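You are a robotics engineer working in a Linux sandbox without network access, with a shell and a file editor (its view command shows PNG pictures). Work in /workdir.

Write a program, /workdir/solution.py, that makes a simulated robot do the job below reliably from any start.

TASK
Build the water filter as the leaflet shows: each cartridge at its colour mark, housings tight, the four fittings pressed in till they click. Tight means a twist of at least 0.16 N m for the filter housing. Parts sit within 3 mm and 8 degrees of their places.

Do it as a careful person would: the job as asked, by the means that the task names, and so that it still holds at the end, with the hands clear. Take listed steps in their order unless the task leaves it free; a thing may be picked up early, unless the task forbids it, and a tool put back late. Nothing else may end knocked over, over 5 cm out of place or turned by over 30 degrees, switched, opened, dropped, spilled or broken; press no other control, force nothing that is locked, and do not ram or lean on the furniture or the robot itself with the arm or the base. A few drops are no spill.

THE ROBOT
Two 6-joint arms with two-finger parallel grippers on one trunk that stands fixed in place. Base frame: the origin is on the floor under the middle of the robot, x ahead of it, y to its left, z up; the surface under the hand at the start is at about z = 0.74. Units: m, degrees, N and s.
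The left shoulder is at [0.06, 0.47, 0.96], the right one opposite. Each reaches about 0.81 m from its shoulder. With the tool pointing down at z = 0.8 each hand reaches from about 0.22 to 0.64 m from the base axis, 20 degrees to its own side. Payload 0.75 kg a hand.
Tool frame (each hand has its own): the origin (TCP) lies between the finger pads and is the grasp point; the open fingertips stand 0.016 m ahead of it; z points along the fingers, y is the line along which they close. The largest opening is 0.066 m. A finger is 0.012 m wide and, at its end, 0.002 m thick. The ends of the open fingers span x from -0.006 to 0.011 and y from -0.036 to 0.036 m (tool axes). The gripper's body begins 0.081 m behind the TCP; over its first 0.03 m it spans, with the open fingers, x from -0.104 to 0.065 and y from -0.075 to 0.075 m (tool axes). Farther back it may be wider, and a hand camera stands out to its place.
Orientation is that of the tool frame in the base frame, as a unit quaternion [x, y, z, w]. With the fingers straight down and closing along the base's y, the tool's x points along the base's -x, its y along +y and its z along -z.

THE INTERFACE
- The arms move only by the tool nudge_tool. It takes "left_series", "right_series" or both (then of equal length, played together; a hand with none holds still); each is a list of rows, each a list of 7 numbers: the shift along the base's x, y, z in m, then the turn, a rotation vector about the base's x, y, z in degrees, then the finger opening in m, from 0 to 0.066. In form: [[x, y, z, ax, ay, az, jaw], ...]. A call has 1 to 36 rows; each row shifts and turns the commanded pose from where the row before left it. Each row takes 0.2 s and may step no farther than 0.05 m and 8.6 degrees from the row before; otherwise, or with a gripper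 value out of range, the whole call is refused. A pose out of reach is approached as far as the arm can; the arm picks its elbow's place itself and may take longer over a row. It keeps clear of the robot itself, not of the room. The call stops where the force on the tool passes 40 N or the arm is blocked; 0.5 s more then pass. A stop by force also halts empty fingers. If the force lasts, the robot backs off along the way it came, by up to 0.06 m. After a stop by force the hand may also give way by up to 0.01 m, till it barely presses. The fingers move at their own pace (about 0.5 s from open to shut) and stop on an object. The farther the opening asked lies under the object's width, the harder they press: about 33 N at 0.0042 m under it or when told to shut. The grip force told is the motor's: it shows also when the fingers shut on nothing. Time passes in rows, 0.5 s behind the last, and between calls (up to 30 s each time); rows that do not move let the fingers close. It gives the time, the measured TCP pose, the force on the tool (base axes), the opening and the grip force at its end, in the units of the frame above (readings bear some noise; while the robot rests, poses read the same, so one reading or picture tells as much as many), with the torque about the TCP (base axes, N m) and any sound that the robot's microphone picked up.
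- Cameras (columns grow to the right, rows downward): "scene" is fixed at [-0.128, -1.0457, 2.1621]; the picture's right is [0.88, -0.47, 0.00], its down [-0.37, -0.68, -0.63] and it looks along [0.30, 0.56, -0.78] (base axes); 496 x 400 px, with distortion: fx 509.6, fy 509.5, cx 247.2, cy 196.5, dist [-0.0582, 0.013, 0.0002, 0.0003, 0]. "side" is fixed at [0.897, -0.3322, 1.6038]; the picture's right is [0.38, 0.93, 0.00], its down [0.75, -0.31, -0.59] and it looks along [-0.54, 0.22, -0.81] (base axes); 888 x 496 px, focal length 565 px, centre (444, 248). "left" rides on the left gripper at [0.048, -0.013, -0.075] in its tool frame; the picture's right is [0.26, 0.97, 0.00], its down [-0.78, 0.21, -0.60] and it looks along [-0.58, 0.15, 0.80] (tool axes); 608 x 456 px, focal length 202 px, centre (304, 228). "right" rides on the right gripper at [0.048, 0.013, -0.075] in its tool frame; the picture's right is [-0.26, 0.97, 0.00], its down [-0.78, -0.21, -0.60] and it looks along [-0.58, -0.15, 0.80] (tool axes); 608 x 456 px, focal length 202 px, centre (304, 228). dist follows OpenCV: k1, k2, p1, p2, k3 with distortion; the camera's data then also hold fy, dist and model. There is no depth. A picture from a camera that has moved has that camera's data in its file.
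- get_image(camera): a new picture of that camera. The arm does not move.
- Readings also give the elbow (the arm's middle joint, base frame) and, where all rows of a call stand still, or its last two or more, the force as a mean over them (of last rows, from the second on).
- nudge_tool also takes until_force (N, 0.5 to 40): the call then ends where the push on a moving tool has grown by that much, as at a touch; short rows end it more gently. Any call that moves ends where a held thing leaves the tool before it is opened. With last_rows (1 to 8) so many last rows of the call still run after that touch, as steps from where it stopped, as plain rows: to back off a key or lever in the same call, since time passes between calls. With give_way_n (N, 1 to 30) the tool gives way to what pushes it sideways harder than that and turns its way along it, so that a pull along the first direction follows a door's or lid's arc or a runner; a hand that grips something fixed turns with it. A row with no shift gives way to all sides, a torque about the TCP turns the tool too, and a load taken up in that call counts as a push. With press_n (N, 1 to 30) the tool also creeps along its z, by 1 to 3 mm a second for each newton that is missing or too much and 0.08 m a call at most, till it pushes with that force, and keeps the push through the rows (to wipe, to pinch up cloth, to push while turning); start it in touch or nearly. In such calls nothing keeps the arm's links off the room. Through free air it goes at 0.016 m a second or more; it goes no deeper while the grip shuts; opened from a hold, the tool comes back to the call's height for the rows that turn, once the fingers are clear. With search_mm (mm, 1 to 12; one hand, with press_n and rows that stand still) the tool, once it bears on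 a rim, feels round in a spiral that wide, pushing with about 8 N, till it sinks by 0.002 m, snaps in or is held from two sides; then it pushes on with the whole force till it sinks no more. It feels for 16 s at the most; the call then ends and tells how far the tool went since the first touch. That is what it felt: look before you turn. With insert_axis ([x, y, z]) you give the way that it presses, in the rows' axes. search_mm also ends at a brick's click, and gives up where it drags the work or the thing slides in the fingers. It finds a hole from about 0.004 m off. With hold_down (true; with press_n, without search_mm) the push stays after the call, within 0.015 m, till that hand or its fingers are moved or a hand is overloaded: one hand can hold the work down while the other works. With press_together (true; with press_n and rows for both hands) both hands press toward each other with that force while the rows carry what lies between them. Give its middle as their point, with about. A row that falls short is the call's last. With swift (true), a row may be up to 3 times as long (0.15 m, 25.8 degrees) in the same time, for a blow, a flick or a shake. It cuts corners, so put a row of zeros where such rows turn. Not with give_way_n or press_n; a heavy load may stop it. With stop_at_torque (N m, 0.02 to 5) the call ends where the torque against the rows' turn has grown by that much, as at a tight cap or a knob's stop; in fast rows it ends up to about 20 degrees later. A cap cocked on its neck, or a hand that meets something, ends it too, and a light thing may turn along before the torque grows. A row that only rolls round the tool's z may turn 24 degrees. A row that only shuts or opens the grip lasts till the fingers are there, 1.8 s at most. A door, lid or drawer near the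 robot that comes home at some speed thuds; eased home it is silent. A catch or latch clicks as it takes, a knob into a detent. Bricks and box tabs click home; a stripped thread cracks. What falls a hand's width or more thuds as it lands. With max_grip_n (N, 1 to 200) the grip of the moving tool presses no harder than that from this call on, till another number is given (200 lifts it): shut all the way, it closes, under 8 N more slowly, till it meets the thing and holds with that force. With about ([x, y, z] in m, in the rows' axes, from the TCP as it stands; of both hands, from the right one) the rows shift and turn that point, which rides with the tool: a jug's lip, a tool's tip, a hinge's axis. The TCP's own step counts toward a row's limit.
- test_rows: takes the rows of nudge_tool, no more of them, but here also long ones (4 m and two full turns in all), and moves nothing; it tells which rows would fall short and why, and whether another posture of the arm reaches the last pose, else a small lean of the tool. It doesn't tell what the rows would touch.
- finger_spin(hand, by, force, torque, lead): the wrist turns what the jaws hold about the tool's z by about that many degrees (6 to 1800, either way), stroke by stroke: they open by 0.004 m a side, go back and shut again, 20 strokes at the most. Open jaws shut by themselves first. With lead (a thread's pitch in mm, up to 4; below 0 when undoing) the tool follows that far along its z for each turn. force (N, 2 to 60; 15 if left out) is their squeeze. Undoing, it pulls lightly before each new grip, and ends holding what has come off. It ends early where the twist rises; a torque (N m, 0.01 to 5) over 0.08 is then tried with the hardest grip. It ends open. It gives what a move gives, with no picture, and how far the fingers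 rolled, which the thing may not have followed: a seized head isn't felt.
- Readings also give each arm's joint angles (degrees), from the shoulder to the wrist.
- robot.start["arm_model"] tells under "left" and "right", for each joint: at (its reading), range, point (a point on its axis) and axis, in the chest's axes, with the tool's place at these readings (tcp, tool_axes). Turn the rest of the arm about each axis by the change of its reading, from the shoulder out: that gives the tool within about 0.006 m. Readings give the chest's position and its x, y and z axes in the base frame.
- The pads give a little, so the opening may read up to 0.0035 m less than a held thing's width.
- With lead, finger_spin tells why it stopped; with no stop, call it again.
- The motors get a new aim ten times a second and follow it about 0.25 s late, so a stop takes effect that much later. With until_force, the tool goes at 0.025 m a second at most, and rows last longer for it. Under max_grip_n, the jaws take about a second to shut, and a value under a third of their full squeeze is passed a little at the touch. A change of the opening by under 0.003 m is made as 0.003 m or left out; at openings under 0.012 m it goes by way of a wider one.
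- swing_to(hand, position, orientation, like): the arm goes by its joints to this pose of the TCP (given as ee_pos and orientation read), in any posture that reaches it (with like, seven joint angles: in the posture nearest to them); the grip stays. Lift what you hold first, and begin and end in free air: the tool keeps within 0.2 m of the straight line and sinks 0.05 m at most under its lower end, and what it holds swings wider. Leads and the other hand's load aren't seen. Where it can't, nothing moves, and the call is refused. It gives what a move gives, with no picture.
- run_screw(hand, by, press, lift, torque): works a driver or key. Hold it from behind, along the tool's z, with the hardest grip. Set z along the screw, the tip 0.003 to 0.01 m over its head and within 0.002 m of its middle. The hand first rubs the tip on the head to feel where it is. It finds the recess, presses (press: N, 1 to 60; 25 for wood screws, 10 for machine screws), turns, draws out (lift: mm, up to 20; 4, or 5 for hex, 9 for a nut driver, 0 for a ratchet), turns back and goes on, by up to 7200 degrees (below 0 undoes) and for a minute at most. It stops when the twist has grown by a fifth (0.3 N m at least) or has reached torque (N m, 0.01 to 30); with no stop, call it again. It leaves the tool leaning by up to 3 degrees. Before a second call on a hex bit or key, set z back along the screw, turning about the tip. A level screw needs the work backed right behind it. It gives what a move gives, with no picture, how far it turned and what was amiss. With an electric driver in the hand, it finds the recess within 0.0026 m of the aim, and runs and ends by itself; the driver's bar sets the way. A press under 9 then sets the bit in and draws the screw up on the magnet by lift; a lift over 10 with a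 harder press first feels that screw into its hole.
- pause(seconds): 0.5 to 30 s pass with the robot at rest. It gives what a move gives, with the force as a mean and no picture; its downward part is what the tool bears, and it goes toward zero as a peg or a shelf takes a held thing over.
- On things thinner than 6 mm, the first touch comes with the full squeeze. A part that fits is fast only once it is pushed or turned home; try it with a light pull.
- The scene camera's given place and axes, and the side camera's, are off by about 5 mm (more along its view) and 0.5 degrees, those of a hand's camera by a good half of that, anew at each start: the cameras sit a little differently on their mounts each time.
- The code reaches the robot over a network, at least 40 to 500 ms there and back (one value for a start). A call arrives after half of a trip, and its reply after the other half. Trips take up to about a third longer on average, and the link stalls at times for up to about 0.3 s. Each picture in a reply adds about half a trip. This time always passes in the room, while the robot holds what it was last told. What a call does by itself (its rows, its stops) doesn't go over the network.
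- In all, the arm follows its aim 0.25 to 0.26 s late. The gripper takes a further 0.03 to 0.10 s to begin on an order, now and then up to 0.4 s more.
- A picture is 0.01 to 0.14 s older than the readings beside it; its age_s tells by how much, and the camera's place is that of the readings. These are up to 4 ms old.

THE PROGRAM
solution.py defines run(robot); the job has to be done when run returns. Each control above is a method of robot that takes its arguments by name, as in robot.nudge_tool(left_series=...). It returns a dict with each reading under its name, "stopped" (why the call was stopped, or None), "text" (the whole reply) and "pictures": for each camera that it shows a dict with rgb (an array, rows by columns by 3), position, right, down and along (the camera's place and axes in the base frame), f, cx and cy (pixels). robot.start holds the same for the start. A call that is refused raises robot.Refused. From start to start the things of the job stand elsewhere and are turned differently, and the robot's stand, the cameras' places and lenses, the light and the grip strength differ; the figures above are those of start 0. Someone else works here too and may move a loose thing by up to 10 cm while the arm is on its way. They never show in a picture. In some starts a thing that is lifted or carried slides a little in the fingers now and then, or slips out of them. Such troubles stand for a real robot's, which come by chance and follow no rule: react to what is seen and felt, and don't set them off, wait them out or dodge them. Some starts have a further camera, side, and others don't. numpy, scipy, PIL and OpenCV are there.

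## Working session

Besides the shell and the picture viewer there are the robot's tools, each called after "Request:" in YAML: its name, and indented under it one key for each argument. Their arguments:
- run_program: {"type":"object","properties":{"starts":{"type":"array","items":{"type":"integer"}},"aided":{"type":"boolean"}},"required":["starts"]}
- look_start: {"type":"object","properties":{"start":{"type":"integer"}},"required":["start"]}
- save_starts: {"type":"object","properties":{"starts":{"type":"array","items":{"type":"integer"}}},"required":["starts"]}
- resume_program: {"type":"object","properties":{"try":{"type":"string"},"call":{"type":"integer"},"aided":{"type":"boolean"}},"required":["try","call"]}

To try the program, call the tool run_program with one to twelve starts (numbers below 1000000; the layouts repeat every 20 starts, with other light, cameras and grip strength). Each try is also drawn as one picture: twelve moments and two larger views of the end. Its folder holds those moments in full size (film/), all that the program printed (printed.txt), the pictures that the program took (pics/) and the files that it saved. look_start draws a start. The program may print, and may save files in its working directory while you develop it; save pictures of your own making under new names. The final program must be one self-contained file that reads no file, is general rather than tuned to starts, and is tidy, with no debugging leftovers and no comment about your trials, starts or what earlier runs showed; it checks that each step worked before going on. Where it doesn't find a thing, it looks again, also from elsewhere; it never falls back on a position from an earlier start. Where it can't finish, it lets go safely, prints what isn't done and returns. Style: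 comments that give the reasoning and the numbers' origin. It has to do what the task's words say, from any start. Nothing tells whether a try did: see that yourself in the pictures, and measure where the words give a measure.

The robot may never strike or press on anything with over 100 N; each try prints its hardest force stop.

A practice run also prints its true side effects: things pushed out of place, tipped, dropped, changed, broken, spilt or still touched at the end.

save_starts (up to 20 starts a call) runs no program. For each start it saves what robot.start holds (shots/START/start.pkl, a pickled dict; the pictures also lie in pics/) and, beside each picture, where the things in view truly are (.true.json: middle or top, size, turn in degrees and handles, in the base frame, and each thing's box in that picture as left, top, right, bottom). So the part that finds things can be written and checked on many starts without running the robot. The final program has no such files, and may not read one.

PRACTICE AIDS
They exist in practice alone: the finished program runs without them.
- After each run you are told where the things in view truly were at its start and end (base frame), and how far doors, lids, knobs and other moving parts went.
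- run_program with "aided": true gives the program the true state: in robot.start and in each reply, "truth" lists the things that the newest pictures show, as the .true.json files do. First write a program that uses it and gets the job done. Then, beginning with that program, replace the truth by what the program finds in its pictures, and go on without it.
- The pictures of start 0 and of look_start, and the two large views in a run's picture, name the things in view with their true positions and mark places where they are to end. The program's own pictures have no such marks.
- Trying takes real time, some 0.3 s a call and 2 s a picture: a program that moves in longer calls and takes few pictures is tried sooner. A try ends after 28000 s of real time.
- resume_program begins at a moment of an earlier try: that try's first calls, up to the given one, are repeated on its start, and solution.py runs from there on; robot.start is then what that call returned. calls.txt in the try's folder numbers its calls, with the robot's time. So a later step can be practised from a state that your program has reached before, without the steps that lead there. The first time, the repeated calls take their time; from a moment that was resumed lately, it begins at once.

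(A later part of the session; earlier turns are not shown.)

```bash
cd /workdir && cat src/d_parts.py && cat src/f_plan.py
```

```text
# ----------------------------------------------------------------- the parts
OPEN = 66.0
# The hand as balls (x, y, z, radius) in the tool frame, from its outline in the other hand's pictures. A
# finger's y counts from its inner face. The bulky balls include some 5 mm to spare.
FINGER = np.array([(x, y, z, r) for z, y, r, xs in (
    (15, 1, 1, (-0.5, 4, 8.5)), (9, 2.3, 2.3, (-2.5, 3, 8)), (1, 4, 4, (-3, 2, 7)), (-9, 6.5, 6, (-5, 1, 7)),
    (-22, 10, 9, (-7, 6)), (-40, 14.5, 12.5, (-11, 10)), (-62, 18, 15, (-16, 10))) for x in xs])
PALM = np.array([(x, y, -97, 27) for x in (-10, 3) for y in (-58, -30, 0, 30, 58)]
                + [(-50, 0, -108, 36), (-80, 0, -108, 34), (0, 0, -140, 42), (0, 0, -195, 44)])
PAD = np.array([3.0, 0, 0])                                            # the pads' centre line passes here
FINGERTIP = np.array([3.4, 0, 16])
TURNS = turn(Z, np.arange(24) * 15 * DEG)
SIDEWAYS, UPSIDE_DOWN = turn(Y, np.pi / 2), turn(Y, np.pi)


def hand_balls(tools, jaw, side=0):
    """Centres and radii of the balls for tool poses and jaw openings. The camera sits off to one side."""
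    balls = np.vstack([FINGER, FINGER * [1, -1, 1, 1], PALM, (46, -13 * side, -83, 25)])
    opening = np.r_[[0.5] * len(FINGER), [-0.5] * len(FINGER), [0] * (len(PALM) + 1)]
    centres = balls[:, :3] + np.multiply.outer(jaw, opening[:, None] * Y)
    return carry(tools, centres), balls[:, 3]


class Kind:
    """A kind of part: its shape, the poses it can rest in, and a table of the ways to take it.

    Grasps are tool poses in the part's frame; those that differ only by the part's symmetry share a row.
    """

    def __init__(self, name, shape, rests, symmetry=TURNS, holders=()):
        self.name, self.shape, self.rests, self.symmetry, self.holders = name, shape, rests, symmetry, holders
        self.rows = []
        # Points that tell two poses apart: the ends of the axis, and one beside it unless the part is round.
        self.round = norm(shape.middle[:2]) < 1
        self.marks = np.array([0 * Z, shape.height * Z, shape.middle * [2.5, 2.5, 1]])

    def add(self, rows):
        """Rows are (grasp, width, opening, way back till the fingers are clear, cost)."""
        self.rows += rows
        grasps, self.width, self.jaw, self.back, self.cost = map(np.array, zip(*self.rows))
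        self.grasps = self.symmetry @ grasps[:, None]
        return self

    def handle(self, width, frame, half, heights, depths, turns=TURNS[:1], weight=0.0, cost=0.0):
        """Adds grasps across a stretch of a frame's z: at these heights, so far towards the fingertips, at any lean.

        A short line of contact costs more, and so does a heavy part's lever: either lets it pivot in the pads.
        """
        stretch = carry(frame, np.linspace(-half, half, 41)[:, None] * Z)
        rows = []
        for height, depth, lean, azimuth in product(heights, depths, range(0, 360, 15), turns):
            grasp = frame @ shift(height * Z) @ azimuth @ turn(Y, lean * DEG) @ shift(-PAD - depth * Z)
            x, _, z = carry(invert(grasp), stretch).T
            touch = (z < 15.5) & (z > -14) & (x < 10) & (x > np.maximum(-2 - (15 - z) / 3, -7))
            length = touch.mean() * 2 * half
            if length > min(7, half):
                lever = norm(stretch[touch].mean(0) - self.shape.middle)
                back = np.clip(22 - carry(invert(grasp), self.shape.skin)[:, 2].min(), 35, 75)
                rows.append((grasp, width, min(width + 14, OPEN), back,
                             cost + (10 / length) ** 2 + weight * ((lever / 20) ** 2 + depth / 9) + (depth / 13) ** 6))
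        grasps, _, jaw, back, _ = map(np.array, zip(*rows))
        fits = np.ones(len(rows), bool)
        for share, opening, room in ((0, width, -0.7), (0, jaw, 2), (0.25, jaw, 2), (0.5, jaw, 2), (0.75, jaw, 2)):
            centres, radii = hand_balls(grasps @ shift(-share * back[:, None] * Z), opening)
            fits &= (self.shape.distance(centres) - radii).min(1) > room
        return self.add([row for row, good in zip(rows, fits) if good])


def wall_grasp(lean, side):
    """A seal is pinched by the upper 4.5 mm of its wall, so that the rest can go over a neck.

    It centres itself on the pinch, which lies towards the lower corner of a leaning fingertip.
    """
    corner = 5 * np.sin(lean * DEG)
    tip = shift((0.85 * corner, 25.7 * side, 3.5 + abs(corner))) @ turn(Y, np.pi - lean * DEG)
    return tip @ shift(-FINGERTIP), 4, 12, 35, 0


# Sizes are from the outlines in close pictures. A rest comes with the cost of leaving the part so, or None.
# A holder is a hole for a stem: x, y, the height of the tip in it, and of its rim. A socket's catch holds a stem up.
PLUG_HOLDERS = [(0, y, 0, 10.4) for y in (190, 255.5, 321)]
FITTING_HOLDERS = [(10, -195.5, 0, 16), (45, -290, 0, 16)] + [(*SOCKETS[name], 33, 47.6) for name in ('elbow', 'meter')]
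SPOUT_HOLDERS = [(190, -305, 0, 16), (*SOCKETS['spout'], 33, 47)]
UPRIGHT, PORT = TURNS[0], shift(31 * Z) @ SIDEWAYS

SEAL = Kind('seal', Shape([disc('black', 28, 0, 8, bore=24)]), [(UPRIGHT, 0)])
SEAL.add([wall_grasp(lean, side) for lean in range(-60, 61, 15) for side in (1, -1)])

CARTRIDGES = [Kind(colour + ' cartridge', Shape([disc(colour, 19, 0, 84, (1.5, 1.5), 6.2)], 8),
                   [(UPRIGHT, 0), (SIDEWAYS, None)], np.concatenate([TURNS, shift(84 * Z) @ UPSIDE_DOWN @ TURNS])
                   ).handle(38, shift(42 * Z), 40, (0, 12, 24), (0, 9), weight=0.6) for colour in ('white', 'black', 'orange')]

PLUG = Kind('plug', Shape([disc('blue', 5.8, 0, 13, (1.2, 0)), disc('blue', 13, 12, 24, (0, 1.5))], 4),
            [(UPRIGHT, 4), (UPSIDE_DOWN, 0), (SIDEWAYS, 3), (turn(Y, 56 * DEG), None)], holders=PLUG_HOLDERS)
PLUG.handle(26, shift(17.3 * Z), 5.3, (0,), (3, 9)).handle(26, shift(17.3 * Z), 5.3, (-2,), (12.5,))
PLUG.handle(11.6, shift(6.5 * Z), 5.5, (-2,), (12,), cost=1)

HOUSING = Kind('housing', Shape([disc('collar', 28, 0, 16, bore=26), disc('clear', 26, 16, 98, (0, 4))], 8),
               [(UPRIGHT, 0), (UPSIDE_DOWN, None), (turn(Y, 91.3 * DEG), 8)])
HOUSING.handle(52, shift(55 * Z), 39, (-19, -7, 5, 17, 27), (0, 9), weight=0.6)

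ELBOW = Kind('elbow', Shape([disc('white', 3.8, 0, 17, (1, 0)), disc('white', 8, 16, 41, (0, 2.3)),
                             disc('white', 8, 0, 22, (0, 1.3), pose=PORT), disc('blue', 6, 21, 25, pose=PORT)], 3.5),
             [(SIDEWAYS @ TURNS[6], 0), (SIDEWAYS @ TURNS[18], 0), (UPRIGHT, None)], TURNS[:1], FITTING_HOLDERS)
ELBOW.handle(16, shift(27.5 * Z), 11.5, (2,), (3, 11), TURNS[::12])
ELBOW.handle(33, shift((8.5, 0, 31)), 6, (0,), (3, 10, 12.5), TURNS[6::12])
ELBOW.handle(16, PORT @ shift(15 * Z), 7, (2,), (11,), TURNS[5:8], cost=2).handle(7.6, shift(8 * Z), 7, (-1,), (11,), TURNS, cost=2)

METER = Kind('meter', Shape([disc('brass', 3.8, 0, 17, (1.2, 0)), disc('chrome', 6, 16, 22), disc('chrome', 15, 21, 34),
                             disc('chrome', 16, 33.5, 36, (0, 1)), disc('dial', 14.2, 36, 36.1)], 3.5),
             [(UPRIGHT, 10), (UPSIDE_DOWN, 0), (turn(Y, 86 * DEG), 4)], TURNS[:1], FITTING_HOLDERS)
METER.handle(32, shift(28.5 * Z), 7.5, (0,), (3, 10), TURNS).handle(7.6, shift(8 * Z), 7, (-1,), (10,), TURNS[::2], cost=2)

WHEEL = Kind('handwheel', Shape([disc('black', 15, 0, 20, (0, 3.3)), disc('blue', 6, 20, 20.1)], 4),
             [(UPRIGHT, 0), (UPSIDE_DOWN, 0), (SIDEWAYS, 4)])
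WHEEL.handle(30, shift(8.5 * Z), 8.5, (3,), (7, 11))

ARCH = [(0, 38), (0, 112), (2.2, 123), (8.4, 132), (17.6, 138.3), (31.5, 141), (45.4, 138.3), (54.6, 132), (60.8, 123), (63, 106)]
SPOUT = Kind('spout', Shape([disc('chrome', 5.3, 0, 17, (1, 0)), disc('chrome', 9, 16, 42, (0, 4))] + bend('chrome', 5, ARCH), 6),
             [(UPRIGHT, None), (SIDEWAYS @ TURNS[6], 12), (SIDEWAYS @ TURNS[18], 12)], TURNS[:1], SPOUT_HOLDERS)
# Chrome slides in the pads at about the force that clicks it in, so the spout is held just above its shoulder.
SPOUT.handle(10, shift(77 * Z), 35, (-27.5, -24), (3, 10), TURNS)


class Thing:
    def __init__(self, shape, pose):
        self.shape, self.pose = shape, pose

    @property
    def middle(self):
        return carry(self.pose, self.shape.middle)


class Part(Thing):
    def __init__(self, kind, pose):
        super().__init__(kind.shape, pose)
        self.kind, self.spread, self.quality = kind, np.eye(6), -1.0
        self.lost = self.verified = self.fitted = False
        self.misses = 0                                                 # how often it was not where it seemed to be
        self.oriented = kind is not METER                               # only its dial tells a meter's turn
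        self.turned = 0.0                                               # how far a housing is screwed on


def fixtures():
    """What stands on the manifold, and what on the board."""
    def standing(at, *pieces):
        return Thing(Shape(pieces, 20), shift((*at[:2], 0)))
    return ([standing(at, disc('white', 23, DECK, NECK_TOP, bore=19.8), disc('white', 5.8, DECK, 58)) for at in NECKS]
            + [standing(SOCKETS[name], disc('white', radius, DECK, 47.5, bore=radius - 5))
               for name, radius in (('elbow', 9.1), ('meter', 9.1), ('spout', 10.5))]
            + [standing(SOCKETS['wheel'], disc('white', 12, DECK, 40), disc('brass', 4, 39, 53))],
            [standing(at, disc('board', 26, 0, 10)) for at in SEALS]
            + [standing(at, disc('board', 12.5 if at in PLUG_HOLDERS else 11, 0, at[3], bore=6))
               for at in PLUG_HOLDERS + FITTING_HOLDERS + SPOUT_HOLDERS if not at[2]])


def slab(points, corners, radius, top):
    """A lower bound of the distance from a block with round corners."""
    low, high = np.array(corners)
    x, y = (np.abs(points[..., k] - (low[k] + high[k]) / 2) - (high[k] - low[k]) / 2 + radius for k in (0, 1))
    side = np.hypot(np.maximum(x, 0), np.maximum(y, 0)) + np.minimum(np.maximum(x, y), 0) - radius
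    return np.maximum(side, points[..., 2] - top)


class World:
    """Everything that a hand or a part can run into, in the work frame."""

    def __init__(self, stand):
        self.stand, self.parts, self.rng = stand, [], np.random.default_rng(0)
        self.riders, self.stands = fixtures()
        self.fixtures = self.riders + self.stands
        self.manifold, self.slip, self.slip_spread = np.eye(4), np.zeros(3), np.zeros((3, 3))
        self.jolt(0.1)
        self.leaflet = shift((330, -12, TABLE)) @ turn(Y, LEAFLET[2])      # its lower edge's middle, till it is seen

    def slide(self, slip):
        """Gives the manifold, with all that is fitted to it, another shift (x, y) and turn."""
        pose = shift((*slip[:2], 0)) @ about(PIVOT, Z, slip[2])
        for thing in self.riders + [part for part in self.parts if part.fitted]:
            thing.pose = pose @ invert(self.manifold) @ thing.pose
        self.manifold, self.slip = pose, slip

    def jolt(self, by):
        """The manifold may have slipped by about so much."""
        self.slip_spread = self.slip_spread + np.diag([by, by, by / 120]) ** 2

    def block(self, points, top=DECK):
        return slab(carry(invert(self.manifold), points), MANIFOLD, 24.5, top)

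    def floor(self, points):
        """The height of what lies under points: table, board, a seal's pedestal or the manifold."""
        pedestal = np.min([norm((points - at)[..., :2]) for at in SEALS], axis=0) < 26
        return np.select([self.block(points, np.inf) < 0, pedestal, slab(points, BOARD, 0, np.inf) < 0], [DECK, 10, 0], TABLE)

    def ground(self, points):
        """Table, board, manifold, the robot's bench, the leaflet that leans back behind the manifold, the wall."""
        x, y, z = np.moveaxis(points, -1, 0)
        bench = np.maximum(x - self.stand[0, 3] - 195, z - self.stand[2, 3] - 835)
        behind, across, up = np.moveaxis(carry(invert(self.leaflet), points), -1, 0)
        leaflet = np.max([-behind, np.abs(across) - LEAFLET[0] / 2, up - LEAFLET[1]], axis=0) - 1
        return np.min([z - TABLE, slab(points, BOARD, 0, 0), self.block(points), bench, leaflet, 700 - y], axis=0)

    def distance(self, points, radii=0.0, without=(), limit=20.0, ground=0.0):
        """How far balls are from everything, up to the limit. The ground counts as so much farther off."""
        radii = np.broadcast_to(radii, points.shape[:-1]).ravel()
        flat = points.reshape(-1, 3)
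        gap = np.minimum(self.ground(flat) - radii + ground, limit)
        low = np.nonzero(flat[:, 2] - radii < 200 + limit)[0]
        x, y = flat[low, 0], flat[low, 1]
        reach = radii[low] + limit
        for thing in self.fixtures + self.parts:
            if thing not in without:
                middle = thing.middle
                near = low[(x - middle[0]) ** 2 + (y - middle[1]) ** 2 < (reach + thing.shape.radius) ** 2]
                near = near[flat[near, 2] - radii[near] < middle[2] + thing.shape.radius + limit]
                if len(near):
                    gap[near] = np.minimum(gap[near], thing.shape.distance(carry(invert(thing.pose), flat[near])) - radii[near])
        return gap.reshape(points.shape[:-1])
# ------------------------------------------------------------------ planning
class Blocked(Trouble):
    """There is no room for a part or the hand that takes it."""


class Spot:
    """A pose for a part; given a world, in the frame of its manifold.

    The part goes there straight down from lift above; the last depth of that way is a close fit.
    """

    def __init__(self, pose, lift=28.0, depth=0.0, cost=0.0, world=None):
        self.local, self.lift, self.depth, self.cost, self.world = pose, lift, depth, cost, world

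    @property
    def pose(self):
        return self.world.manifold @ self.local if self.world else self.local


def hand_cost(world, arm, tools, jaw, back, lift, without, leeway=0.0):
    """What speaks against tool poses that are also backed off along the fingers and lifted; inf if one cannot be.

    Leeway gives up so many mm, and twice as many degrees, of the room that a plan keeps in hand.
    """
    shape = tools.shape[:-2]
    tools, jaw, back = tools.reshape(-1, 4, 4), np.broadcast_to(jaw, shape).ravel(), np.broadcast_to(back, shape).ravel()
    cost = np.full(len(tools), np.inf)
    left = np.nonzero(tools[:, 2, 2] < 0.1)[0]
    if len(left):
        left = left[slack(arm.joints(tools[left])) > -2 * leeway * DEG]
    if len(left):
        retreat = shift(-back[left, None] * Z)
        q = arm.joints(np.stack([tools[left], tools[left] @ retreat, shift(lift * Z) @ tools[left]]))
        room, swing = slack(q).min(0) + 2 * leeway * DEG, np.nan_to_num(np.abs(q - q[0])).max((0, 2))
        cost[left] = np.where((room > 0) & (swing < 45 * DEG), (6 / (np.maximum(room, 0) / DEG + 4)) ** 2 + swing ** 2, np.inf)
        cost[left] += 0.5 * (1 + tools[left, 2, 2]) + 0.05 * q[0, :, 5] ** 2
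    for share in (0, 0.3, 0.65, 1):
        left = np.nonzero(np.isfinite(cost))[0]
        if len(left):
            gap = arm.clearance(tools[left] @ shift(-share * back[left, None] * Z), jaw[left], without, 10) + leeway
            cost[left] += np.where(gap > 1, (1 if share == 0 else 0.3) * (5 / (np.maximum(gap, 1) + 1)) ** 2, np.inf)
    return cost.reshape(shape)


def grasp_costs(world, arm, part, spot):
    kind = part.kind
    tools = spot.pose @ kind.grasps
    return kind.cost[:, None] / 2 + hand_cost(world, arm, tools, kind.jaw[:, None], kind.back[:, None], spot.lift, [part])


def placing_costs(world, arm, spot):
    """The same for the part that the arm holds, for each of its symmetric twins."""
    kind = arm.part.kind
    tools = spot.pose @ kind.symmetry @ invert(arm.held)
    return hand_cost(world, arm, tools, kind.jaw[arm.row], kind.back[arm.row], spot.lift, [arm.part], 1.5)


def resting(world, shape, poses):
    """These poses, lowered till the shape touches the floor."""
    points = carry(poses, shape.feet)
    return shift((world.floor(points) - points[..., 2]).max(-1)[..., None] * Z) @ poses


def holder_spot(world, holder, yaw):
    x, y, tip, rim = holder
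    return Spot(shift((x, y, tip)) @ yaw, rim - tip + 12, rim - tip, 2, world if tip else None)


def stopovers(world, part):
    """Endless free places where a part can be left, to be taken anew."""
    kind, rng = part.kind, world.rng
    rests = [rest for rest in kind.rests if rest[1] is not None]
    for _ in range(20000):
        yaw = turn(Z, rng.uniform(0, 2 * np.pi))
        if kind.holders and (not rests or rng.random() < 0.3):
            spot = holder_spot(world, kind.holders[rng.integers(len(kind.holders))], yaw)
            points = carry(spot.pose, kind.shape.skin[kind.shape.skin[:, 2] > spot.depth + 10])
        else:
            attitude, cost = rests[rng.integers(len(rests))]
            at = rng.uniform(np.array(BOARD[0]) + 40, np.array(BOARD[1]) - 40)
            pose = resting(world, kind.shape, shift((*at, 0)) @ yaw @ attitude @ rng.choice(TURNS[:24 if kind.round else 1])
                           @ shift(-kind.shape.middle))
            drop = 6 * (kind.shape.radius < 30 and rng.random() < 0.15)    # for a small part held from below
            spot, points = Spot(shift(drop * Z) @ pose, cost=cost + drop), carry(pose, kind.shape.skin)
            if world.block(points, np.inf).min() < 15 or slab(points, BOARD, 0, np.inf).max() > -15:
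                continue
        if world.distance(points, without=[part], ground=50).min() > 8:
            yield spot


def route(world, arms, part, goal, known=(), enough=8.0):
    """The cheapest chain of transfers to the goal: its cost, the first arm and grasp row, and the spots.

    Stopovers are drawn till a chain is good enough; what counts as good grows with their number.
    """
    def table(spot):
        return np.array([grasp_costs(world, arm, part, spot).min(1) for arm in arms])

    holder = next((arm for arm in arms if arm.part is part), None)
    here, tables, hops, spots, first = table(Spot(part.pose)), [], np.zeros((0, 0)), [], []
    if not (holder or np.isfinite(here).any()):
        raise Blocked(f'no room to grasp the {part.kind.name}')
    for spot in islice(chain([goal], known, stopovers(world, part)), 250):
        spots.append(spot)
        tables.append(table(spot))
        if not np.isfinite(tables[0]).any():
            break
        first.append(placing_costs(world, holder, spot).min() if holder else (here + tables[-1]).min())
        hops = np.pad(hops, (0, 1))
        hops[-1] = hops[:, -1] = (np.array(tables) + tables[-1]).min((1, 2))
        rest, onward = dijkstra(hops + [3 + spot.cost for spot in spots], indices=0, return_predecessors=True)
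        total = rest + first
        if total.min() < enough + 0.35 * len(spots):
            order = [total.argmin()]
            arm, row = np.unravel_index((here + tables[order[0]]).argmin(), here.shape)
            while order[-1]:
                order.append(onward[order[-1]])
            return total.min(), holder or arms[arm], row, [spots[k] for k in order]
    raise Blocked(f'no way to carry the {part.kind.name} to its place')


def vantages(world, arms, target, without):
    """Arms and tool poses from which a hand camera looks down on a point: the best first, then from other sides."""
    leans = turn(Y, np.pi - np.arange(0, 61, 15) * DEG)[:, None, None]
    tools = (shift(target) @ TURNS[::2, None, None, None] @ leans @ TURNS[::6, None]
             @ shift([(-35, 0, -distance) for distance in (95, 130, 170)])).reshape(-1, 4, 4)
    tools = tools[place(tools)[:, 2] > 120]                             # above parts whose place is not known
    sights = place(tools @ MOUNTS['left']) - target
    rays = unit(sights)
    hidden = world.distance(target + rays[:, None] * np.arange(30, 160, 10)[:, None], 0, without).min(1) < 5
    costs = np.array([0.3 * hand_cost(world, arm, tools, OPEN, 0, 0, []) + np.abs(arm.joints(tools) - arm.q) @ LEVERS / 1000
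                      for arm in arms]) + 5 * hidden + 4 * (1 - rays[:, 2]) + norm(sights) / 60
    costs = np.nan_to_num(costs, nan=np.inf, posinf=np.inf)
    while np.isfinite(costs.min()):
        k, best = np.unravel_index(costs.argmin(), costs.shape)
        yield arms[k], tools[best]
        costs += 4 * (rays @ rays[best] > 0.85)


def best_stroke(world, arms, seat):
    """The arm, the grasp in the middle of the stroke, and the angle of the longest easy turn of a housing."""
    step, count = 7.5 * DEG, 48
    grasps = (turn(Z, step * np.arange(count)) @ shift(np.array([62, 80])[:, None] * Z)[:, None, None]
              @ turn(Y, np.pi - np.arange(-75, 76, 5) * DEG)[:, None] @ shift(-PAD)).reshape(-1, count, 4, 4)
    options = []
    for arm in arms:
        tools = shift(4.5 * Z) @ seat.pose @ grasps
        costs, q = hand_cost(world, arm, tools, OPEN, 0, 4.5, []), arm.joints(tools)
        costs[np.abs(q - np.roll(q, 1, 1)).max(2) > 17 * DEG] = np.inf    # the wrist would flip
        worst = hand_cost(world, arm, tools, OPEN, 50, 0, [])
        for half in range(1, 15):
            worst = np.max([worst, np.roll(costs, half, 1), np.roll(costs, -half, 1)], axis=0)
            options.append((40 / half + worst.min(), arm, grasps.reshape(-1, 4, 4)[worst.argmin()], 2 * half * step))
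    cost, *stroke = min(options, key=lambda option: option[0])
    if np.isinf(cost):
        raise Blocked('no room to turn the housing')
    return stroke


def way(world, arm, goal):
    """Joint positions that take the hand, with the part it holds, to the goal: up as far as needed, over, down."""
    if np.isnan(goal).any():
        raise Trouble(f'out of the {arm.name} arm\'s reach')
    raises = np.array([(0, -up, fold, 0, 0, 0) for up, fold in
                       ((0, 0), (5, 0), (10, 0), (10, 8), (17, 2), (20, 14), (27, 4), (36, 22), (45, 10))]) * DEG
    best, part = None, arm.part
    for first, last in sorted(product(raises, raises), key=lambda pair: -pair[0][1] - pair[1][1]):
        corners = [arm.q, np.clip(arm.q + first, LOW, HIGH), np.clip(goal + last, LOW, HIGH), goal]
        path = np.vstack([arm.q] + [np.linspace(a, b, int(np.abs(b - a) @ LEVERS / 22) + 2)[1:]
                                    for a, b in zip(corners, corners[1:])])
        tools = arm.tool(path)
        gap = arm.clearance(tools, arm.width if part else arm.jaw, [part], 22)
        if part:
            points = carry(tools @ arm.held, part.shape.skin[::3])
            gap = np.minimum(gap, world.distance(points, without=[part], limit=22).min(1))
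        # Fast moves stray by some millimetres and cut corners, so the room asked for grows away from the ends.
        gone = np.r_[0, np.cumsum(np.abs(np.diff(path, axis=0)) @ LEVERS)]
        wanted = np.minimum(np.minimum(gap[0] + 0.15 * gone, gap[-1] + 0.15 * (gone[-1] - gone)) - 2, 20)
        lack = (wanted - gap).max()
        if best is None or lack < best[0]:
            best = lack, gap.min() - min(gap[0], gap[-1], 3), path[1:]
        if lack <= 0:
            break
    if best[1] < -1:
        raise Trouble('no free way for the arm')
    return best[2], 1.0 if best[0] <= 0 else 0.4
```

```bash
cd /workdir && cat src/g_sight.py; cat dev/hx.py; cat solution.py
```

```text
# ------------------------------------------------------------- finding things
SIGHT = 520.0                                                          # a hand camera's useful range


def find_board(views):
    """The robot's base in the work frame, to about 15 mm, and the share of all green that the board explains."""
    def level(x, y, z):
        return np.stack(np.broadcast_arrays(np.arange(*x, 5.0)[:, None], np.arange(*y, 5.0), z), -1)

    table, patch, green = level((0, 1000), (-900, 900), 740 - TABLE), level((-140, 350), (-500, 500), 0), 0
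    for view in views:
        r, g, b = np.moveaxis(sample(cv2.GaussianBlur(view.image, (0, 0), 1), view.project(table)), -1, 0)
        green = green + np.float32(view.shows(table) & (g > 1.06 * r + 0.01) & (g > 1.1 * b + 0.01))
    fits = []
    for yaw in range(-20, 21):
        local = spin(turn(Z, -yaw * DEG), patch)
        bare = np.float32((slab(local, BOARD, 0, 1) < 0) & (slab(local, MANIFOLD, 24.5, 1) > 0))
        score = cv2.matchTemplate(green, cv2.GaussianBlur(bare, (0, 0), 2), cv2.TM_CCORR)
        origin = table[np.unravel_index(score.argmax(), score.shape)] - patch[0, 0]
        fits.append((invert(shift(origin) @ turn(Z, yaw * DEG)), score.max() / max(green.sum(), 1) - 2e-4 * yaw ** 2))
    return max(fits, key=lambda fit: fit[1])


def find_leaflet(world, views):
    """Places the leaflet, which stands close behind the work, by its white sheet's edges against the table."""
    width, height, _ = LEAFLET
    share = np.linspace(0.02, 0.98, 30)[:, None]
    edges = np.vstack([(share - 0.5) * width * Y, share * height / 2 * Z + width / 2 * Y, share * height / 2 * Z - width / 2 * Y])
    for span, widths in ((25, (8, 5, 3)), (10, (4, 2)), (4, (2, 1))):
        pose, rows = world.leaflet, []
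        points, along, outward = carry(pose, edges), *(spin(pose, np.repeat(v, 30, 0)) for v in ([Y, Z, Z], [-Z, Y, -Y]))
        for view in views:
            seen = view.sees(points)
            if seen.any():
                pixels, normal, gain = view.across(points[seen], along[seen], outward[seen])
                steps, tints = profiles(view.tints, pixels, normal, span)
                rows.append((*peaks(steps, gaussian_filter1d(tints[..., 0] - tints[..., 1], 1.5, axis=1, order=1) / 0.03),
                             np.c_[gain[:, :2], np.cross(points[seen] - place(pose), gain)[:, 2]]))
        x = align(*map(np.concatenate, zip(*rows)), np.zeros(3), np.diag([15, 15, 3 * DEG]) ** 2, widths, 500)[1]
        world.leaflet = moved(pose, (x[0], x[1], 0, 0, 0, x[2]))


def likeness(tints, colours):
    """How much tints look like colours, from 0 to 1."""
    miss = (tints - MEANS[colours]) / SPREADS[colours]
    return 1 / (1 + (dot(miss, miss) / 10) ** 2)


def balance(view, world, gain):
    """Gives the view its tints. The gain that it returns serves for a later view that shows too little board."""
    points = np.stack(np.broadcast_arrays(np.arange(-33, 245, 14.0)[:, None], np.arange(-410, 411, 14.0), 0), -1).reshape(-1, 3)
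    points = points[(world.block(points, np.inf) > 3) & (norm(points - view.eye) < 500)]
    image = cv2.GaussianBlur(view.image, (0, 0), 0.6)
    colours = sample(image, view.project(points)[None])[0][view.sees(points, world)]
    colours = colours[colours[:, 1] > 1.08 * colours[:, ::2].max(1)]
    if len(colours) > 20:
        gain = GREEN / np.median(colours, axis=0)
    logs = np.log(image * np.float32(gain) + 0.03)
    view.tints = np.dstack([logs[..., 0] - logs[..., 1], logs[..., 2] - logs[..., 1], logs.mean(2)])
    view.tints[image.min(2) > 0.88] = 0.02, -0.07, -0.05                # clipped: white, whatever the cast
    return gain


def backing(view, world, pixels):
    """The colour of the bare ground behind pixels."""
    ground = view.at_height(pixels, 0)
    deck = np.minimum(world.block(ground), world.block(view.at_height(pixels, DECK), np.inf)) < 0
    return np.select([deck, slab(ground, BOARD, 0, 1) < 0], [COLOURS.index('white'), COLOURS.index('board')], COLOURS.index('wood'))


def backdrop(view, world):
    """For every other pixel: where its ray meets the board's level, how unlike the bare ground it looks, its weight."""
    pixels = np.stack(np.meshgrid(*(np.arange(0, size, 2.0) for size in view.size)), -1)
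    ground, sheet = view.at_height(pixels, 0), invert(world.leaflet)
    eye, local = carry(sheet, view.eye), carry(sheet, ground)
    through = eye + (local - eye) * (eye[0] / np.minimum(eye[0] - local[..., :1], -1e-3))
    leaflet = (local[..., 0] > -9) & (np.abs(through[..., 1]) < LEAFLET[0] / 2 + 4)
    known = (ground[..., 0] > -62) & (norm(ground[..., :2]) < 700) & ~leaflet      # the table's front edge is at -70
    colours = backing(view, world, pixels)
    usual = likeness(view.tints[::2, ::2], colours)
    usual[(colours == COLOURS.index('wood')) & (view.image[::2, ::2, :2].min(2) > 0.96)] = 1       # glare
    usual[cv2.morphologyEx(np.uint8(colours), cv2.MORPH_GRADIENT, np.ones((3, 3))) > 0] = 1        # borders
    return np.float32(ground), np.float32((1 - usual) * known), np.float32(0.3 + 0.7 * known)


class Evidence:
    """What a view, at half its size, says for and against each colour of a part that is not among the known things."""

    def __init__(self, view, world, part):
        view.backdrop = view.backdrop or backdrop(view, world)
        self.view, (self.ground, unusual, weight) = view, view.backdrop
        covered = np.zeros(unusual.shape, np.uint8)
        for thing in world.riders + world.parts:
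            if thing is not part and view.shows(thing.middle, -150):
                for piece in thing.shape.solid:
                    corners = view.project(carry(thing.pose, piece.hull)).clip(-2000, 2000) / 2
                    cv2.fillConvexPoly(covered, cv2.convexHull(corners.round().astype(np.int32)), 1)
        centres, radii = view.fingers
        sizes = 0.6 * view.focal[0] * (radii + 2) / norm(centres - view.eye)
        for pixel, size in zip((view.project(centres) / 2).clip(-2000, 2000).astype(int).tolist(), sizes):
            cv2.circle(covered, pixel, int(size), 1, -1)
        self.bare = weight * (1 - cv2.dilate(covered, np.ones((2, 2), np.uint8)))
        self.colours = np.unique(part.shape.colours)
        like = np.dstack([likeness(view.tints[::2, ::2], colour) for colour in self.colours])
        self.pro, self.contra = like * (unusual * self.bare)[..., None], (1 - like) * self.bare[..., None]

    def weigh(self, shape, poses):
        """For each pose, the sum of the evidence and of its weight."""
        eyes = carry(invert(poses), self.view.eye) - shape.middle
        directions = (eyes @ DIRECTIONS.T).argmax(1)
        points, colours = (table[directions] for table in shape.probes)
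        x, y = np.moveaxis((self.view.project(carry(poses, points)) / 2 + 0.5).clip(-1, 999).astype(int), -1, 0)
        inside = (x >= 0) & (y >= 0) & (x < self.bare.shape[1]) & (y < self.bare.shape[0])
        at = y * inside, x * inside, np.searchsorted(self.colours, np.arange(len(COLOURS)))[colours]
        pro, contra, bare = self.pro[at] * inside, self.contra[at] * inside, self.bare[at[:2]] * inside
        weight = np.minimum(200 / norm(eyes), 1.3) ** 2 / SPOTS
        telling = TELLING[colours[:, :SPOTS]] / TELLING[colours[:, :SPOTS]].mean(1, keepdims=True)
        return weight * (dot(telling, (pro - contra)[:, :SPOTS]) - 1.8 * pro[:, SPOTS:].sum(1)), weight * dot(telling, bare[:, :SPOTS])


def colour_score(evidence, shape, poses):
    total, middles = np.zeros((2, len(poses))), carry(poses, shape.middle)
    for one in evidence:
        near = one.view.shows(middles, -30) & (norm(middles - one.view.eye) < SIGHT)
        total[:, near] += one.weigh(shape, poses[near])
    return total[0] / (total[1] + 0.25)


def guesses(world, evidence, kind, zone):
    """Likely resting poses in the zone: random ones that put a spot of the part on a pixel of its colour, then bred."""
    shape, rng, rests = kind.shape, world.rng, np.array([rest for rest, _ in kind.rests])

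    def best(poses, count):
        scores = colour_score(evidence, shape, poses) - 9 * ~zone(carry(poses, shape.middle))
        marks, kept = carry(poses, kind.marks), []
        while len(kept) < count and scores.max(initial=-1) > -0.3:
            kept.append(scores.argmax())
            twins = carry(poses[kept[-1]] @ kind.symmetry[::24], kind.marks)
            gaps = norm(marks[:, None] - twins).max(2).min(1)
            scores -= 9 * (gaps < 10) + 0.6 / count * (gaps < 3 * shape.radius)                # keeps them varied
        return poses[kept]

    poses = np.zeros((0, 4, 4))
    for one in evidence:
        for colour, pro in zip(one.colours, np.moveaxis(one.pro, 2, 0)):
            chance = np.float64(pro ** 2 * (pro > 0.3) * zone(one.ground, 100) * (norm(one.ground - one.view.eye) < SIGHT)).ravel()
            count = int(min(3 * chance.sum(), 6000 / len(evidence) ** 0.5 / len(one.colours)))
            if count:
                pixels = 2.0 * np.c_[np.unravel_index(rng.choice(len(chance), count, p=chance / chance.sum()), pro.shape)[::-1]]
                attitude = turn(Z, rng.uniform(0, 2 * np.pi, count)) @ rests[rng.integers(len(rests), size=count)]
                spots = spin(attitude, rng.choice(shape.skin[shape.colours == colour], (count, 1)))[:, 0]
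                heights = spots[:, 2] - (attitude[:, 2, :3] @ shape.feet.T).min(1)
                heights += world.floor(one.view.at_height(pixels, heights))
                poses = np.r_[poses, shift(one.view.at_height(pixels, heights) - spots) @ attitude]
    for count, size in ((60, 6), (30, 4), (16, 2.5), (12, 1.5)):
        poses = np.repeat(best(poses, count), 25, axis=0)
        if not len(poses):
            return poses
        steps = size * rng.standard_normal((len(poses), 3)) * (np.arange(len(poses)) % 25 > 0)[:, None]
        middles = carry(poses, shape.middle)
        poses = resting(world, shape, shift(middles + steps * [1, 1, 0]) @ turn(Z, steps[:, 2] * 2.5 * DEG) @ shift(-middles) @ poses)
    poses = best(poses, 8)
    scores = colour_score(evidence, shape, poses)
    return poses[scores > scores.max(initial=-1) - 0.25]


def doubt(frame, pose, shifts, turns):
    """The covariance of a pose that may have shifted along a frame's axes and turned (degrees) about them."""
    slope = block_diag(frame[:3, :3], frame[:3, :3])
    slope[:3, 3:] = np.cross(frame[:3, :3].T, place(pose) - place(frame)).T
    return slope @ np.diag(np.r_[shifts, np.array(turns) * DEG] ** 2) @ slope.T


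def fit(world, views, part, prior, spread, sizes, creases=False):
    """Moves a pose till the part's outline lies on edges that have its colour inside; sizes are how far (mm) to look.

    Gives the share of the outline that fits, the pose and its covariance.
    """
    pose, lenient = prior, [COLOURS.index('chrome'), COLOURS.index('clear')]
    for size in sizes:
        rows = []
        for view in views:
            points, along, outward, colours = part.shape.outline(carry(invert(pose), view.eye), creases)
            points = carry(pose, points)
            seen = view.sees(points, world, [part])
            if seen.sum() > 4:
                scale = view.focal[0] / norm(points[seen] - view.eye).mean()
                pixels, normal, gain = view.across(points[seen], spin(pose, along[seen]), spin(pose, outward[seen]))
                steps, values = profiles(view.image, pixels, normal, max(int(size * scale), 1) + 3)
                strength = norm(2 * gaussian_filter1d(np.sqrt(values), 1.5, axis=1, order=1)) / 0.04
                tints = profiles(view.tints, pixels, normal, steps[-1] + 2)[1]
                like = likeness(tints, colours[seen, None])
                gate = (0.15 + 0.85 * like[:, :-8]) * (1 - 0.4 * like[:, 8:])
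                # Chrome and clear walls have no colour to go by, only the plain ground outside them.
                plain = likeness(tints[:, 8:], backing(view, world, pixels)[:, None])
                gate = np.where(np.isin(colours[seen, None], lenient), 0.35 + 0.65 * plain, gate)
                gate[colours[seen] < 0] = 0.8
                found, weight = peaks(steps, strength, gate)
                unit_size = max(scale * size / 2.5, 1)
                rows.append((found / unit_size, weight, np.c_[gain, np.cross(points[seen] - place(pose), gain)] / unit_size))
        if not rows:
            return 0.0, prior, spread
        columns = [np.concatenate(column) for column in zip(*rows)]
        _, x, information, matched = align(*columns, difference(prior, pose), spread, (1.5, 1), 300 * (size > 4))
        pose = moved(pose, x)
    return matched.sum() / (len(matched) + 5), pose, np.linalg.inv(information / 3 + np.linalg.inv(spread))


def judge(world, evidence, part, guess, spread, sizes):
    """Fits a part near a guess. Gives (quality, pose, covariance); quality adds up its outline's fit and its colours'."""
    middle = carry(guess, part.shape.middle)
    views = sorted((one.view for one in evidence if one.view.shows(middle, -30)), key=lambda view: norm(view.eye - middle))[:5]
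    _, pose, spread = fit(world, views, part, guess, spread, sizes)
    share = fit(world, views, part, pose, spread / 99, (1.8,), creases=True)[0]
    overlap = -world.distance(carry(pose, part.shape.skin), without=[part], limit=0).min()
    return share + colour_score(evidence, part.shape, pose[None])[0] - 0.1 * max(overlap - 2.5, 0), pose, spread


def find(world, views, part, hints, zone=None):
    """The best judged of the hinted poses, and of those in which a part may rest in the zone or stand in a holder."""
    evidence, best = [Evidence(view, world, part) for view in views], (-1, part.pose, part.spread)
    if zone:
        hints = chain(hints, guesses(world, evidence, part.kind, zone),
                      [holder_spot(world, holder, yaw @ turn(Y, 3.5 * DEG)).pose for holder in part.kind.holders
                       for yaw in TURNS[::1 if part.kind is SPOUT else 99] if zone(np.array(holder[:3]))])
    for guess in hints:
        # Mostly a part lies flat, which pins its height and tilt; it may also lean, as on the board's edge.
        for lean, handicap in ((0.2, 0), (6, 0.07)):
            spread = doubt(shift(carry(guess, part.shape.middle)), guess, (3, 3, lean / 2), (lean, lean, 8))
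            quality, pose, spread = judge(world, evidence, part, guess, spread, (6, 2.5, 1.2))
            if quality - handicap > best[0]:
                best = quality - handicap, pose, spread
            if quality > 1.2 or quality < best[0] - 0.4:
                break
    return best


def presence(world, view, part):
    """How well the part's outline fits where it is thought to be; nil if it fits clearly better a little way off."""
    evidence, scores = [Evidence(view, world, part)], []
    for reach, sizes in ((1, (5, 2.5, 1.2)), (10, (20, 10, 5, 2.5, 1.2))):
        spread = part.spread + doubt(shift(part.middle), part.pose, (reach, reach, 0.2), (0.5, 0.5, 1 + reach))
        share, pose, _ = fit(world, [view], part, part.pose, spread, sizes)
        scores.append(share + 0.2 * colour_score(evidence, part.shape, pose[None])[0])
    return scores[0] * (scores[0] > scores[1] - 0.15)


def read_dial(world, views, meter):
    """The turn about its axis that makes the arcs of the meter's scale fit; none if they are not to be read."""
    ring = circle((0, 0, 36.1), 10.7, 180)[0]
    angle = wrap(np.arctan2(ring[:, 1], ring[:, 0])) / DEG                # 0 is the dial's top
    arcs = np.select([np.abs(angle[:, None]) > 132, angle[:, None] > -30, angle[:, None] > -78],
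                     [(0, 0), (-0.5, -0.3), (0.1, -0.7)], (0.7, 0))      # tints: blank, green, yellow, red
    turned = np.stack([np.roll(arcs - arcs.mean(0), k, axis=0) for k in range(180)])
    score, total = np.zeros(180), 1e-6
    for view in views:
        eye = carry(invert(meter.pose), view.eye) - 36 * Z
        seen = view.sees(carry(meter.pose, ring), world, [meter])
        if unit(eye)[2] > 0.3 and seen.mean() > 0.7:
            points = ring * np.linspace((0.85, 0.85, 1), (1.15, 1.15, 1), 5)[:, None]
            tints = sample(view.tints, view.project(carry(meter.pose, points.reshape(-1, 3)).reshape(points.shape))).mean(0)[:, :2]
            tints = (tints - tints[seen].mean(0)) * seen[:, None]
            weight = unit(eye)[2] * (200 / norm(eye)) ** 3
            score += weight * np.einsum('knc,nc->k', turned, tints) / np.linalg.norm(turned[0]) / np.linalg.norm(tints)
            total += weight
    legible = score.max() / total > 0.6
    meter.oriented |= legible
    return turn(Z, legible * (2 * score.argmax() - 1) * DEG)


def read_marks(world, views):
    """The kinds of cartridge for the necks, by the coloured squares on the manifold's front; None if unclear."""
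    tints = []
    for neck in NECKS:
        square = carry(world.manifold, np.array([(MANIFOLD[0][0], neck[1] + 26 + y, 16.5 + z) for y in (-2, 2) for z in (-2, 2)]))
        sizes = np.array([np.ptp(view.project(square), axis=0).prod() * view.sees(square, world).all()
                          * (unit(square[0] - view.eye)[0] > 0.25) for view in views])
        best = [views[k] for k in np.argsort(-sizes)[:3] if sizes[k] > 0]
        if not best:
            return None
        tints.append(np.median([sample(view.tints, view.project(square)[None])[0].mean(0) for view in best], axis=0))
    red, blue, bright = np.array(tints).T
    orange = np.argmax(red - blue)
    black, white = sorted({0, 1, 2} - {orange}, key=lambda k: bright[k])
    if np.ptp(red - blue) < 0.4 or bright[white] - bright[black] < 0.3:
        return None
    return [CARTRIDGES[[white, black, orange].index(k)] for k in range(3)]
"""Practice harness: logs what the job does against the truth, and keeps checkpoints."""
import os,io,traceback
os.environ['OMP_NUM_THREADS']=os.environ['OPENBLAS_NUM_THREADS']='1'
from devx import *
from truthworld import kind_of
cv2.setNumThreads(1)
ALL={k.name:k for k in CARTRIDGES+[SEAL,PLUG,HOUSING,ELBOW,METER,WHEEL,SPOUT]}
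class S: R=None; ts=None; tag='x'; deep=0; verbose=False; fits=[]
def f1(v): return '['+' '.join('%.1f'%x for x in np.ravel(v))+']'
def tilt(p): return np.arccos(np.clip(p[2,2],-1,1))/DEG
def tell(part):
    """Truth minus belief."""
    if S.ts is None: return ''
    c=[o for o in truths(S.R,S.ts) if kind_of(o) is part.kind]
    if not c: return 'unseen'
    o=min(c,key=lambda o:norm(o['p']-part.middle)); extra={k:v for k,v in o.items() if k not in ('name','centre','size','yaw','tilt','foot_top_z','box','p')}
    return 'T-B%s t%s/%.0f%s%s'%(f1(o['p']+[.45,-.45,0]-part.middle),o['tilt'],tilt(part.pose),'' if part.kind.round and part.kind not in (METER,HOUSING) else ' y%d/%.0f'%(o['yaw'],np.arctan2(part.pose[1,0],part.pose[0,0])/DEG),extra or '')
def tip(a): c,r=hand_balls(a.tool(),a.width); return (c[:,2]-r)[r<5].min()-NECK_TOP
def L(*a): log('#%d t%.0f'%(S.R.n,S.R.t),*a)
def extra(r):
    known=('stops so far','time','stopped','text','truth','pictures','chest')
    ex={k:v for k,v in r.items() if not k.startswith(('left_','right_')+known) and 'joints allow' not in k}
    return (' STOP '+r['stopped'] if r['stopped'] else '')+(' '+str(ex) if ex else '')
def hookup(owner,name,after=None,before=None):
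    f=getattr(owner,name)
    def g(*a,**k):
        if before: before(*a,**k)
        t=time.process_time(); r=f(*a,**k); S.dt=time.process_time()-t
        if after: after(r,*a,**k)
        return r
    setattr(owner,name,g)
def onlook(v,a):
    v.tool=v.pose@invert(a.mount())
    pickle.dump((S.tag,v.pose,v.tool,(v.image*255+.5).astype(np.uint8),truths(S.R,S.ts) if S.ts is not None else [],v.fingers,[(p.kind.name,p.pose,p.fitted) for p in a.world.parts],a.part and a.world.parts.index(a.part),a.world.slip,a.world.leaflet,a.gain),open('v_%04d_%s.pkl'%(S.R.n,S.tag),'wb'))
    if v.share<.5: L('  LOW share %.2f'%v.share)
def onsend(r,a,*x,**k):
    if extra(r) or S.verbose: L('  sent',a.name[0],k or '',extra(r))
D6=np.repeat([1,DEG],3)
def install():
    hookup(lib.Arm,'look',onlook); hookup(lib.Arm,'send',onsend)
    hookup(lib,'inspect',lambda v,a:L('  inhand','/'.join('%.2f'%x for x in S.fits[-2:]),'at',f1(place(a.part.pose)),'moved',f1(a.part.middle-S.mid),tell(a.part),'w%.1f'%a.width),lambda a:setattr(S,'mid',a.part.middle))
    hookup(lib,'push',lambda r,a,T,force,*x,**k:L('  push',force,'err',f1(difference(a.tool(),T)/D6),tell(a.part),'Fz%.1f'%r[a.name+'_contact_force'][2],'tip %.1f'%tip(a) if a.part.kind is SEAL else ''))
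    hookup(lib.Arm,'hold',lambda r,a,p:L('  hold w%.1f'%a.width,'lean %.0f'%(180-tilt(a.tool())),tell(p)))
    hookup(lib,'let_go',lambda r,a,*x:L('  let go'))
    hookup(lib,'route',lambda r,w,arms,part,*x,**k:S.deep or L(' route',part.kind.name[:6],'%.1f'%r[0],r[1].name,'row',r[2],[(place(s.pose).round().astype(int).tolist(),round(tilt(s.pose))) for s in r[3][:-1]] or '','%.0fs'%S.dt if S.dt>2 else ''))
    hookup(lib,'best_stroke',lambda r,*x:L('  stroke',r[0].name,'lean %.0f'%(180-tilt(r[1])),'z %.0f'%r[1][2,3],'angle %.0f'%(r[2]/DEG)))
    hookup(lib,'sweep',lambda r,a,seat,g,to,turned,*x,**k:r[0]>0 and L('  sweep %.0f+%.0f'%(turned/DEG,r[0]/DEG),'Tz',a.twist,'F',f1(r[1][a.name+'_contact_force']),'w%.1f'%a.width,tell(S.part),'slip',f1(a.world.slip/[1,1,DEG])))
    hookup(lib.Job,'confirm',lambda r,j,p,v:L('  confirm',r,'%.2f'%S.pres,'moved',f1(p.middle-S.mid),tell(p)),lambda j,p,v:setattr(S,'mid',p.middle))
    hookup(lib.Job,'hunt',lambda r,j,p,*x:L('  hunted',p.kind.name,'q%.2f'%p.quality,f1(p.middle),tell(p)))
    hookup(lib,'fit',lambda r,*a,**k:setattr(S,'fits',S.fits[-1:]+[r[0]])); hookup(lib,'presence',lambda r,*a:setattr(S,'pres',r))
    hookup(lib.Job,'gone',lambda r,j,p,v:r and L('  GONE',p.kind.name,tell(p)))
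    hookup(lib,'tamp',lambda r,a,s:L('  tamped',tell(S.part)),lambda a,s:L('  TAMP q%.2f'%S.part.quality,f1(difference(S.part.pose,s.pose)/D6),tell(S.part)))
    hookup(lib.Job,'check',lambda r,j,a,p,s:L('  check','q%.2f'%p.quality,f1(difference(p.pose,s.pose)/D6),tell(p),'slip',f1(j.world.slip/[1,1,DEG])))
    hookup(lib.Job,'survey',lambda r,j:L('stock',' '.join('%s%.2f'%(p.kind.name[:3],p.quality) for p in j.world.parts),[k.name[:3] for k in j.marks or []]))
    hookup(lib.Job,'install',None,lambda j,p,g,k:(setattr(S,'part',p),L('STEP',S.tag,f1(p.middle),'tilt %.0f'%tilt(p.pose),'wall %.0f'%(time.time()-T0))))
    hookup(lib.Job,'make_room',None,lambda j,p,*x:L(' make room for',p.kind.name))
    hookup(lib.Job,'recover',None,lambda j:L(' recover'))
    f=lib.Job.possible
    def possible(*a):
        S.deep+=1
        try: return f(*a)
        finally: S.deep-=1
    lib.Job.possible=possible
    def init(s,*a): Exception.__init__(s,*a); S.deep or S.R is None or L('TROUBLE',*a)
    lib.Trouble.__init__=init
T0=time.time()
class Late(BaseException): pass
def cap(seconds):
    def late(*a,**k):
        if time.time()-T0>seconds: raise Late()
    hookup(lib.Arm,'send',None,late)
def steps(job,chosen,after=None):
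    """Runs these steps; goes on after trouble if the hands are empty."""
    try:
        for n in chosen:
            step=job.steps()[n]; S.tag='%s%d'%(step[0].name[:3],n); t=S.R.t
            try: job.do(*step); L('DONE',S.tag,'in %.0f'%(S.R.t-t))
            except Exception as e:
                L('FAILED',S.tag,traceback.format_exc() if not isinstance(e,Trouble) else e)
                job.recover()
            checkpoint(job,str(n+1))
            if after: after(job,n)
        job.park(*job.arms)
    except Late: L('LATE')
    except Exception: L('ABORT',traceback.format_exc())
    L('END cpu %.0f wall %.0f'%(time.process_time(),time.time()-T0))
class P(pickle.Pickler):
    def persistent_id(s,o):
        if isinstance(o,Kind): return 'K'+o.name
        if isinstance(o,Shape): return next(('S'+n for n,k in ALL.items() if k.shape is o),None)
        if isinstance(o,Rec): return 'R'
class U(pickle.Unpickler):
    def find_class(s,m,n): return (S.R.Refused if S.R else KeyboardInterrupt) if 'Refused' in n else super().find_class(m,n)
    def persistent_load(s,i): return S.R if i=='R' else ALL[i[1:]] if i[0]=='K' else ALL[i[1:]].shape
def checkpoint(job,name):
    with open('ck_%s.pkl'%name,'wb') as f: pickle.dump((S.R.n,S.ts),f); P(f).dump(job)
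    L('CHECKPOINT',name)
def restore(robot,path):
    with open('/workdir/runs/'+path,'rb') as f:
        n,S.ts=pickle.load(f); S.R=robot and Rec(robot,n); return U(f).load()
def begin(robot):
    S.R=Rec(robot); S.ts=true_stand(robot.start) if 'truth' in robot.start else None; return S.R
START=int(re.findall(r'\d+',os.getcwd()+'0')[-1])//10
def shot(f):
    """A kept view with the world as it was believed: view, world, held part."""
    tag,pose,tool,rgb,T,fingers,parts,held,slip,leaflet,gain=pickle.load(open(f,'rb'))
    v=View(dict(rgb=rgb,f=202.5,cx=304,cy=228),pose); v.tool,v.things,v.rgb,v.fingers,v.tag=tool,T,rgb,fingers,tag
    global W0
    if W0 is None: W0=World(true_stand(recs(f.split('/')[-2])[0][2]) if T else np.eye(4))
    W=W0; W.parts=[]; W.slide(slip); W.leaflet=leaflet
    for n,p,fitted in parts: W.parts.append(Part(ALL[n],p)); W.parts[-1].fitted=fitted
    balance(v,W,gain); return v,W,None if held is None else W.parts[held]
W0=None
def vfile(run,n): return min(glob.glob('/workdir/runs/%s/v_*'%run),key=lambda f:abs(int(f.split('/v_')[1][:4])-n-.1))
def crop(v,p,r,size=320,parts=()):
    d=norm(p-v.eye); z=unit(p-v.eye); x=unit(np.cross(v.pose[:3,1],z)); y=np.cross(z,x); g=np.linspace(-r,r,size)
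    im=np.ascontiguousarray(cv2.remap(v.rgb,v.project(p+g[None,:,None]*x+g[:,None,None]*y).astype(np.float32),None,cv2.INTER_CUBIC)[...,::-1])
    for (shape,pose),c in zip(parts,((0,0,255),(0,255,0),(255,255,0))):
        Q=carry(pose,shape.outline(carry(invert(pose),v.eye))[0]); Q=Q[v.sees(Q)]
        for u in ((((Q-v.eye)*(d/dot(Q-v.eye,z))[...,None])@np.c_[x,y])/r+1)*(size-1)/2: cv2.circle(im,tuple(u.round().astype(int).tolist()),1,c,-1)
    return im
def sheet(ims,cols=4,out='/tmp/p.png'):
    ims=list(ims); cols=min(cols,len(ims)); ims+=[0*ims[0]]*(-len(ims)%cols); cv2.imwrite(out,np.vstack([np.hstack(ims[k:k+cols]) for k in range(0,len(ims),cols)]))
import sys;sys.path.insert(0,'/workdir/dev')
from hx import *
def run(robot):
    install(); cap(2300); K=START%20
    tight=lib.Job.tight
    def ramp(job,arm,seat,grasp,az,housing):
        ok=tight(job,arm,seat,grasp,az,housing); L('  tight',ok)
        if ok and K in (0,5,11):
            for k in range(1,9):
                lib.sweep(arm,seat,grasp,az-(3+4*k)*DEG,housing.turned,0.2,rest=4,may_stop=True,max_grip_n={0:20,5:200,11:14}[K])
                L('   ramp',k,arm.twist,f1(difference(arm.tool(),seat.pose@turn(Z,az)@grasp)/D6))
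                if k%2==0: arm.look(); L('   ',tell(housing),f1(job.world.slip/[1,1,DEG]))
        return ok
    lib.Job.tight=ramp
    press=lib.press
    def twisting(arm,spot):
        press(arm,spot)
        if K in (6,16) and arm.part.fitted and arm.part.kind is not WHEEL:
            L('   before',tell(arm.part),arm.twist); T=arm.tool()
            for a in (6,0):
                arm.line(about(place(spot.pose),Z,a*DEG)@T,0.15,free=False,may_stop=True); L('   turned',a,tell(arm.part),arm.twist)
    lib.press=twisting
    job=lib.Job(begin(robot)); S.tag='survey'; job.survey(); checkpoint(job,'0')
    plan={0:[0,3,6,9,15],5:[1,4,7,10,15],9:[2,5,8,11],11:[0,3,6,9],18:[1,4,7,10],
          1:[0,1,2,15,14,13,12],2:[0,1,2,15,14,13,12],12:[0,1,2,15,12,13,14]}.get(K,[12,13,14,15,0,1,2])
    steps(job,plan)
```

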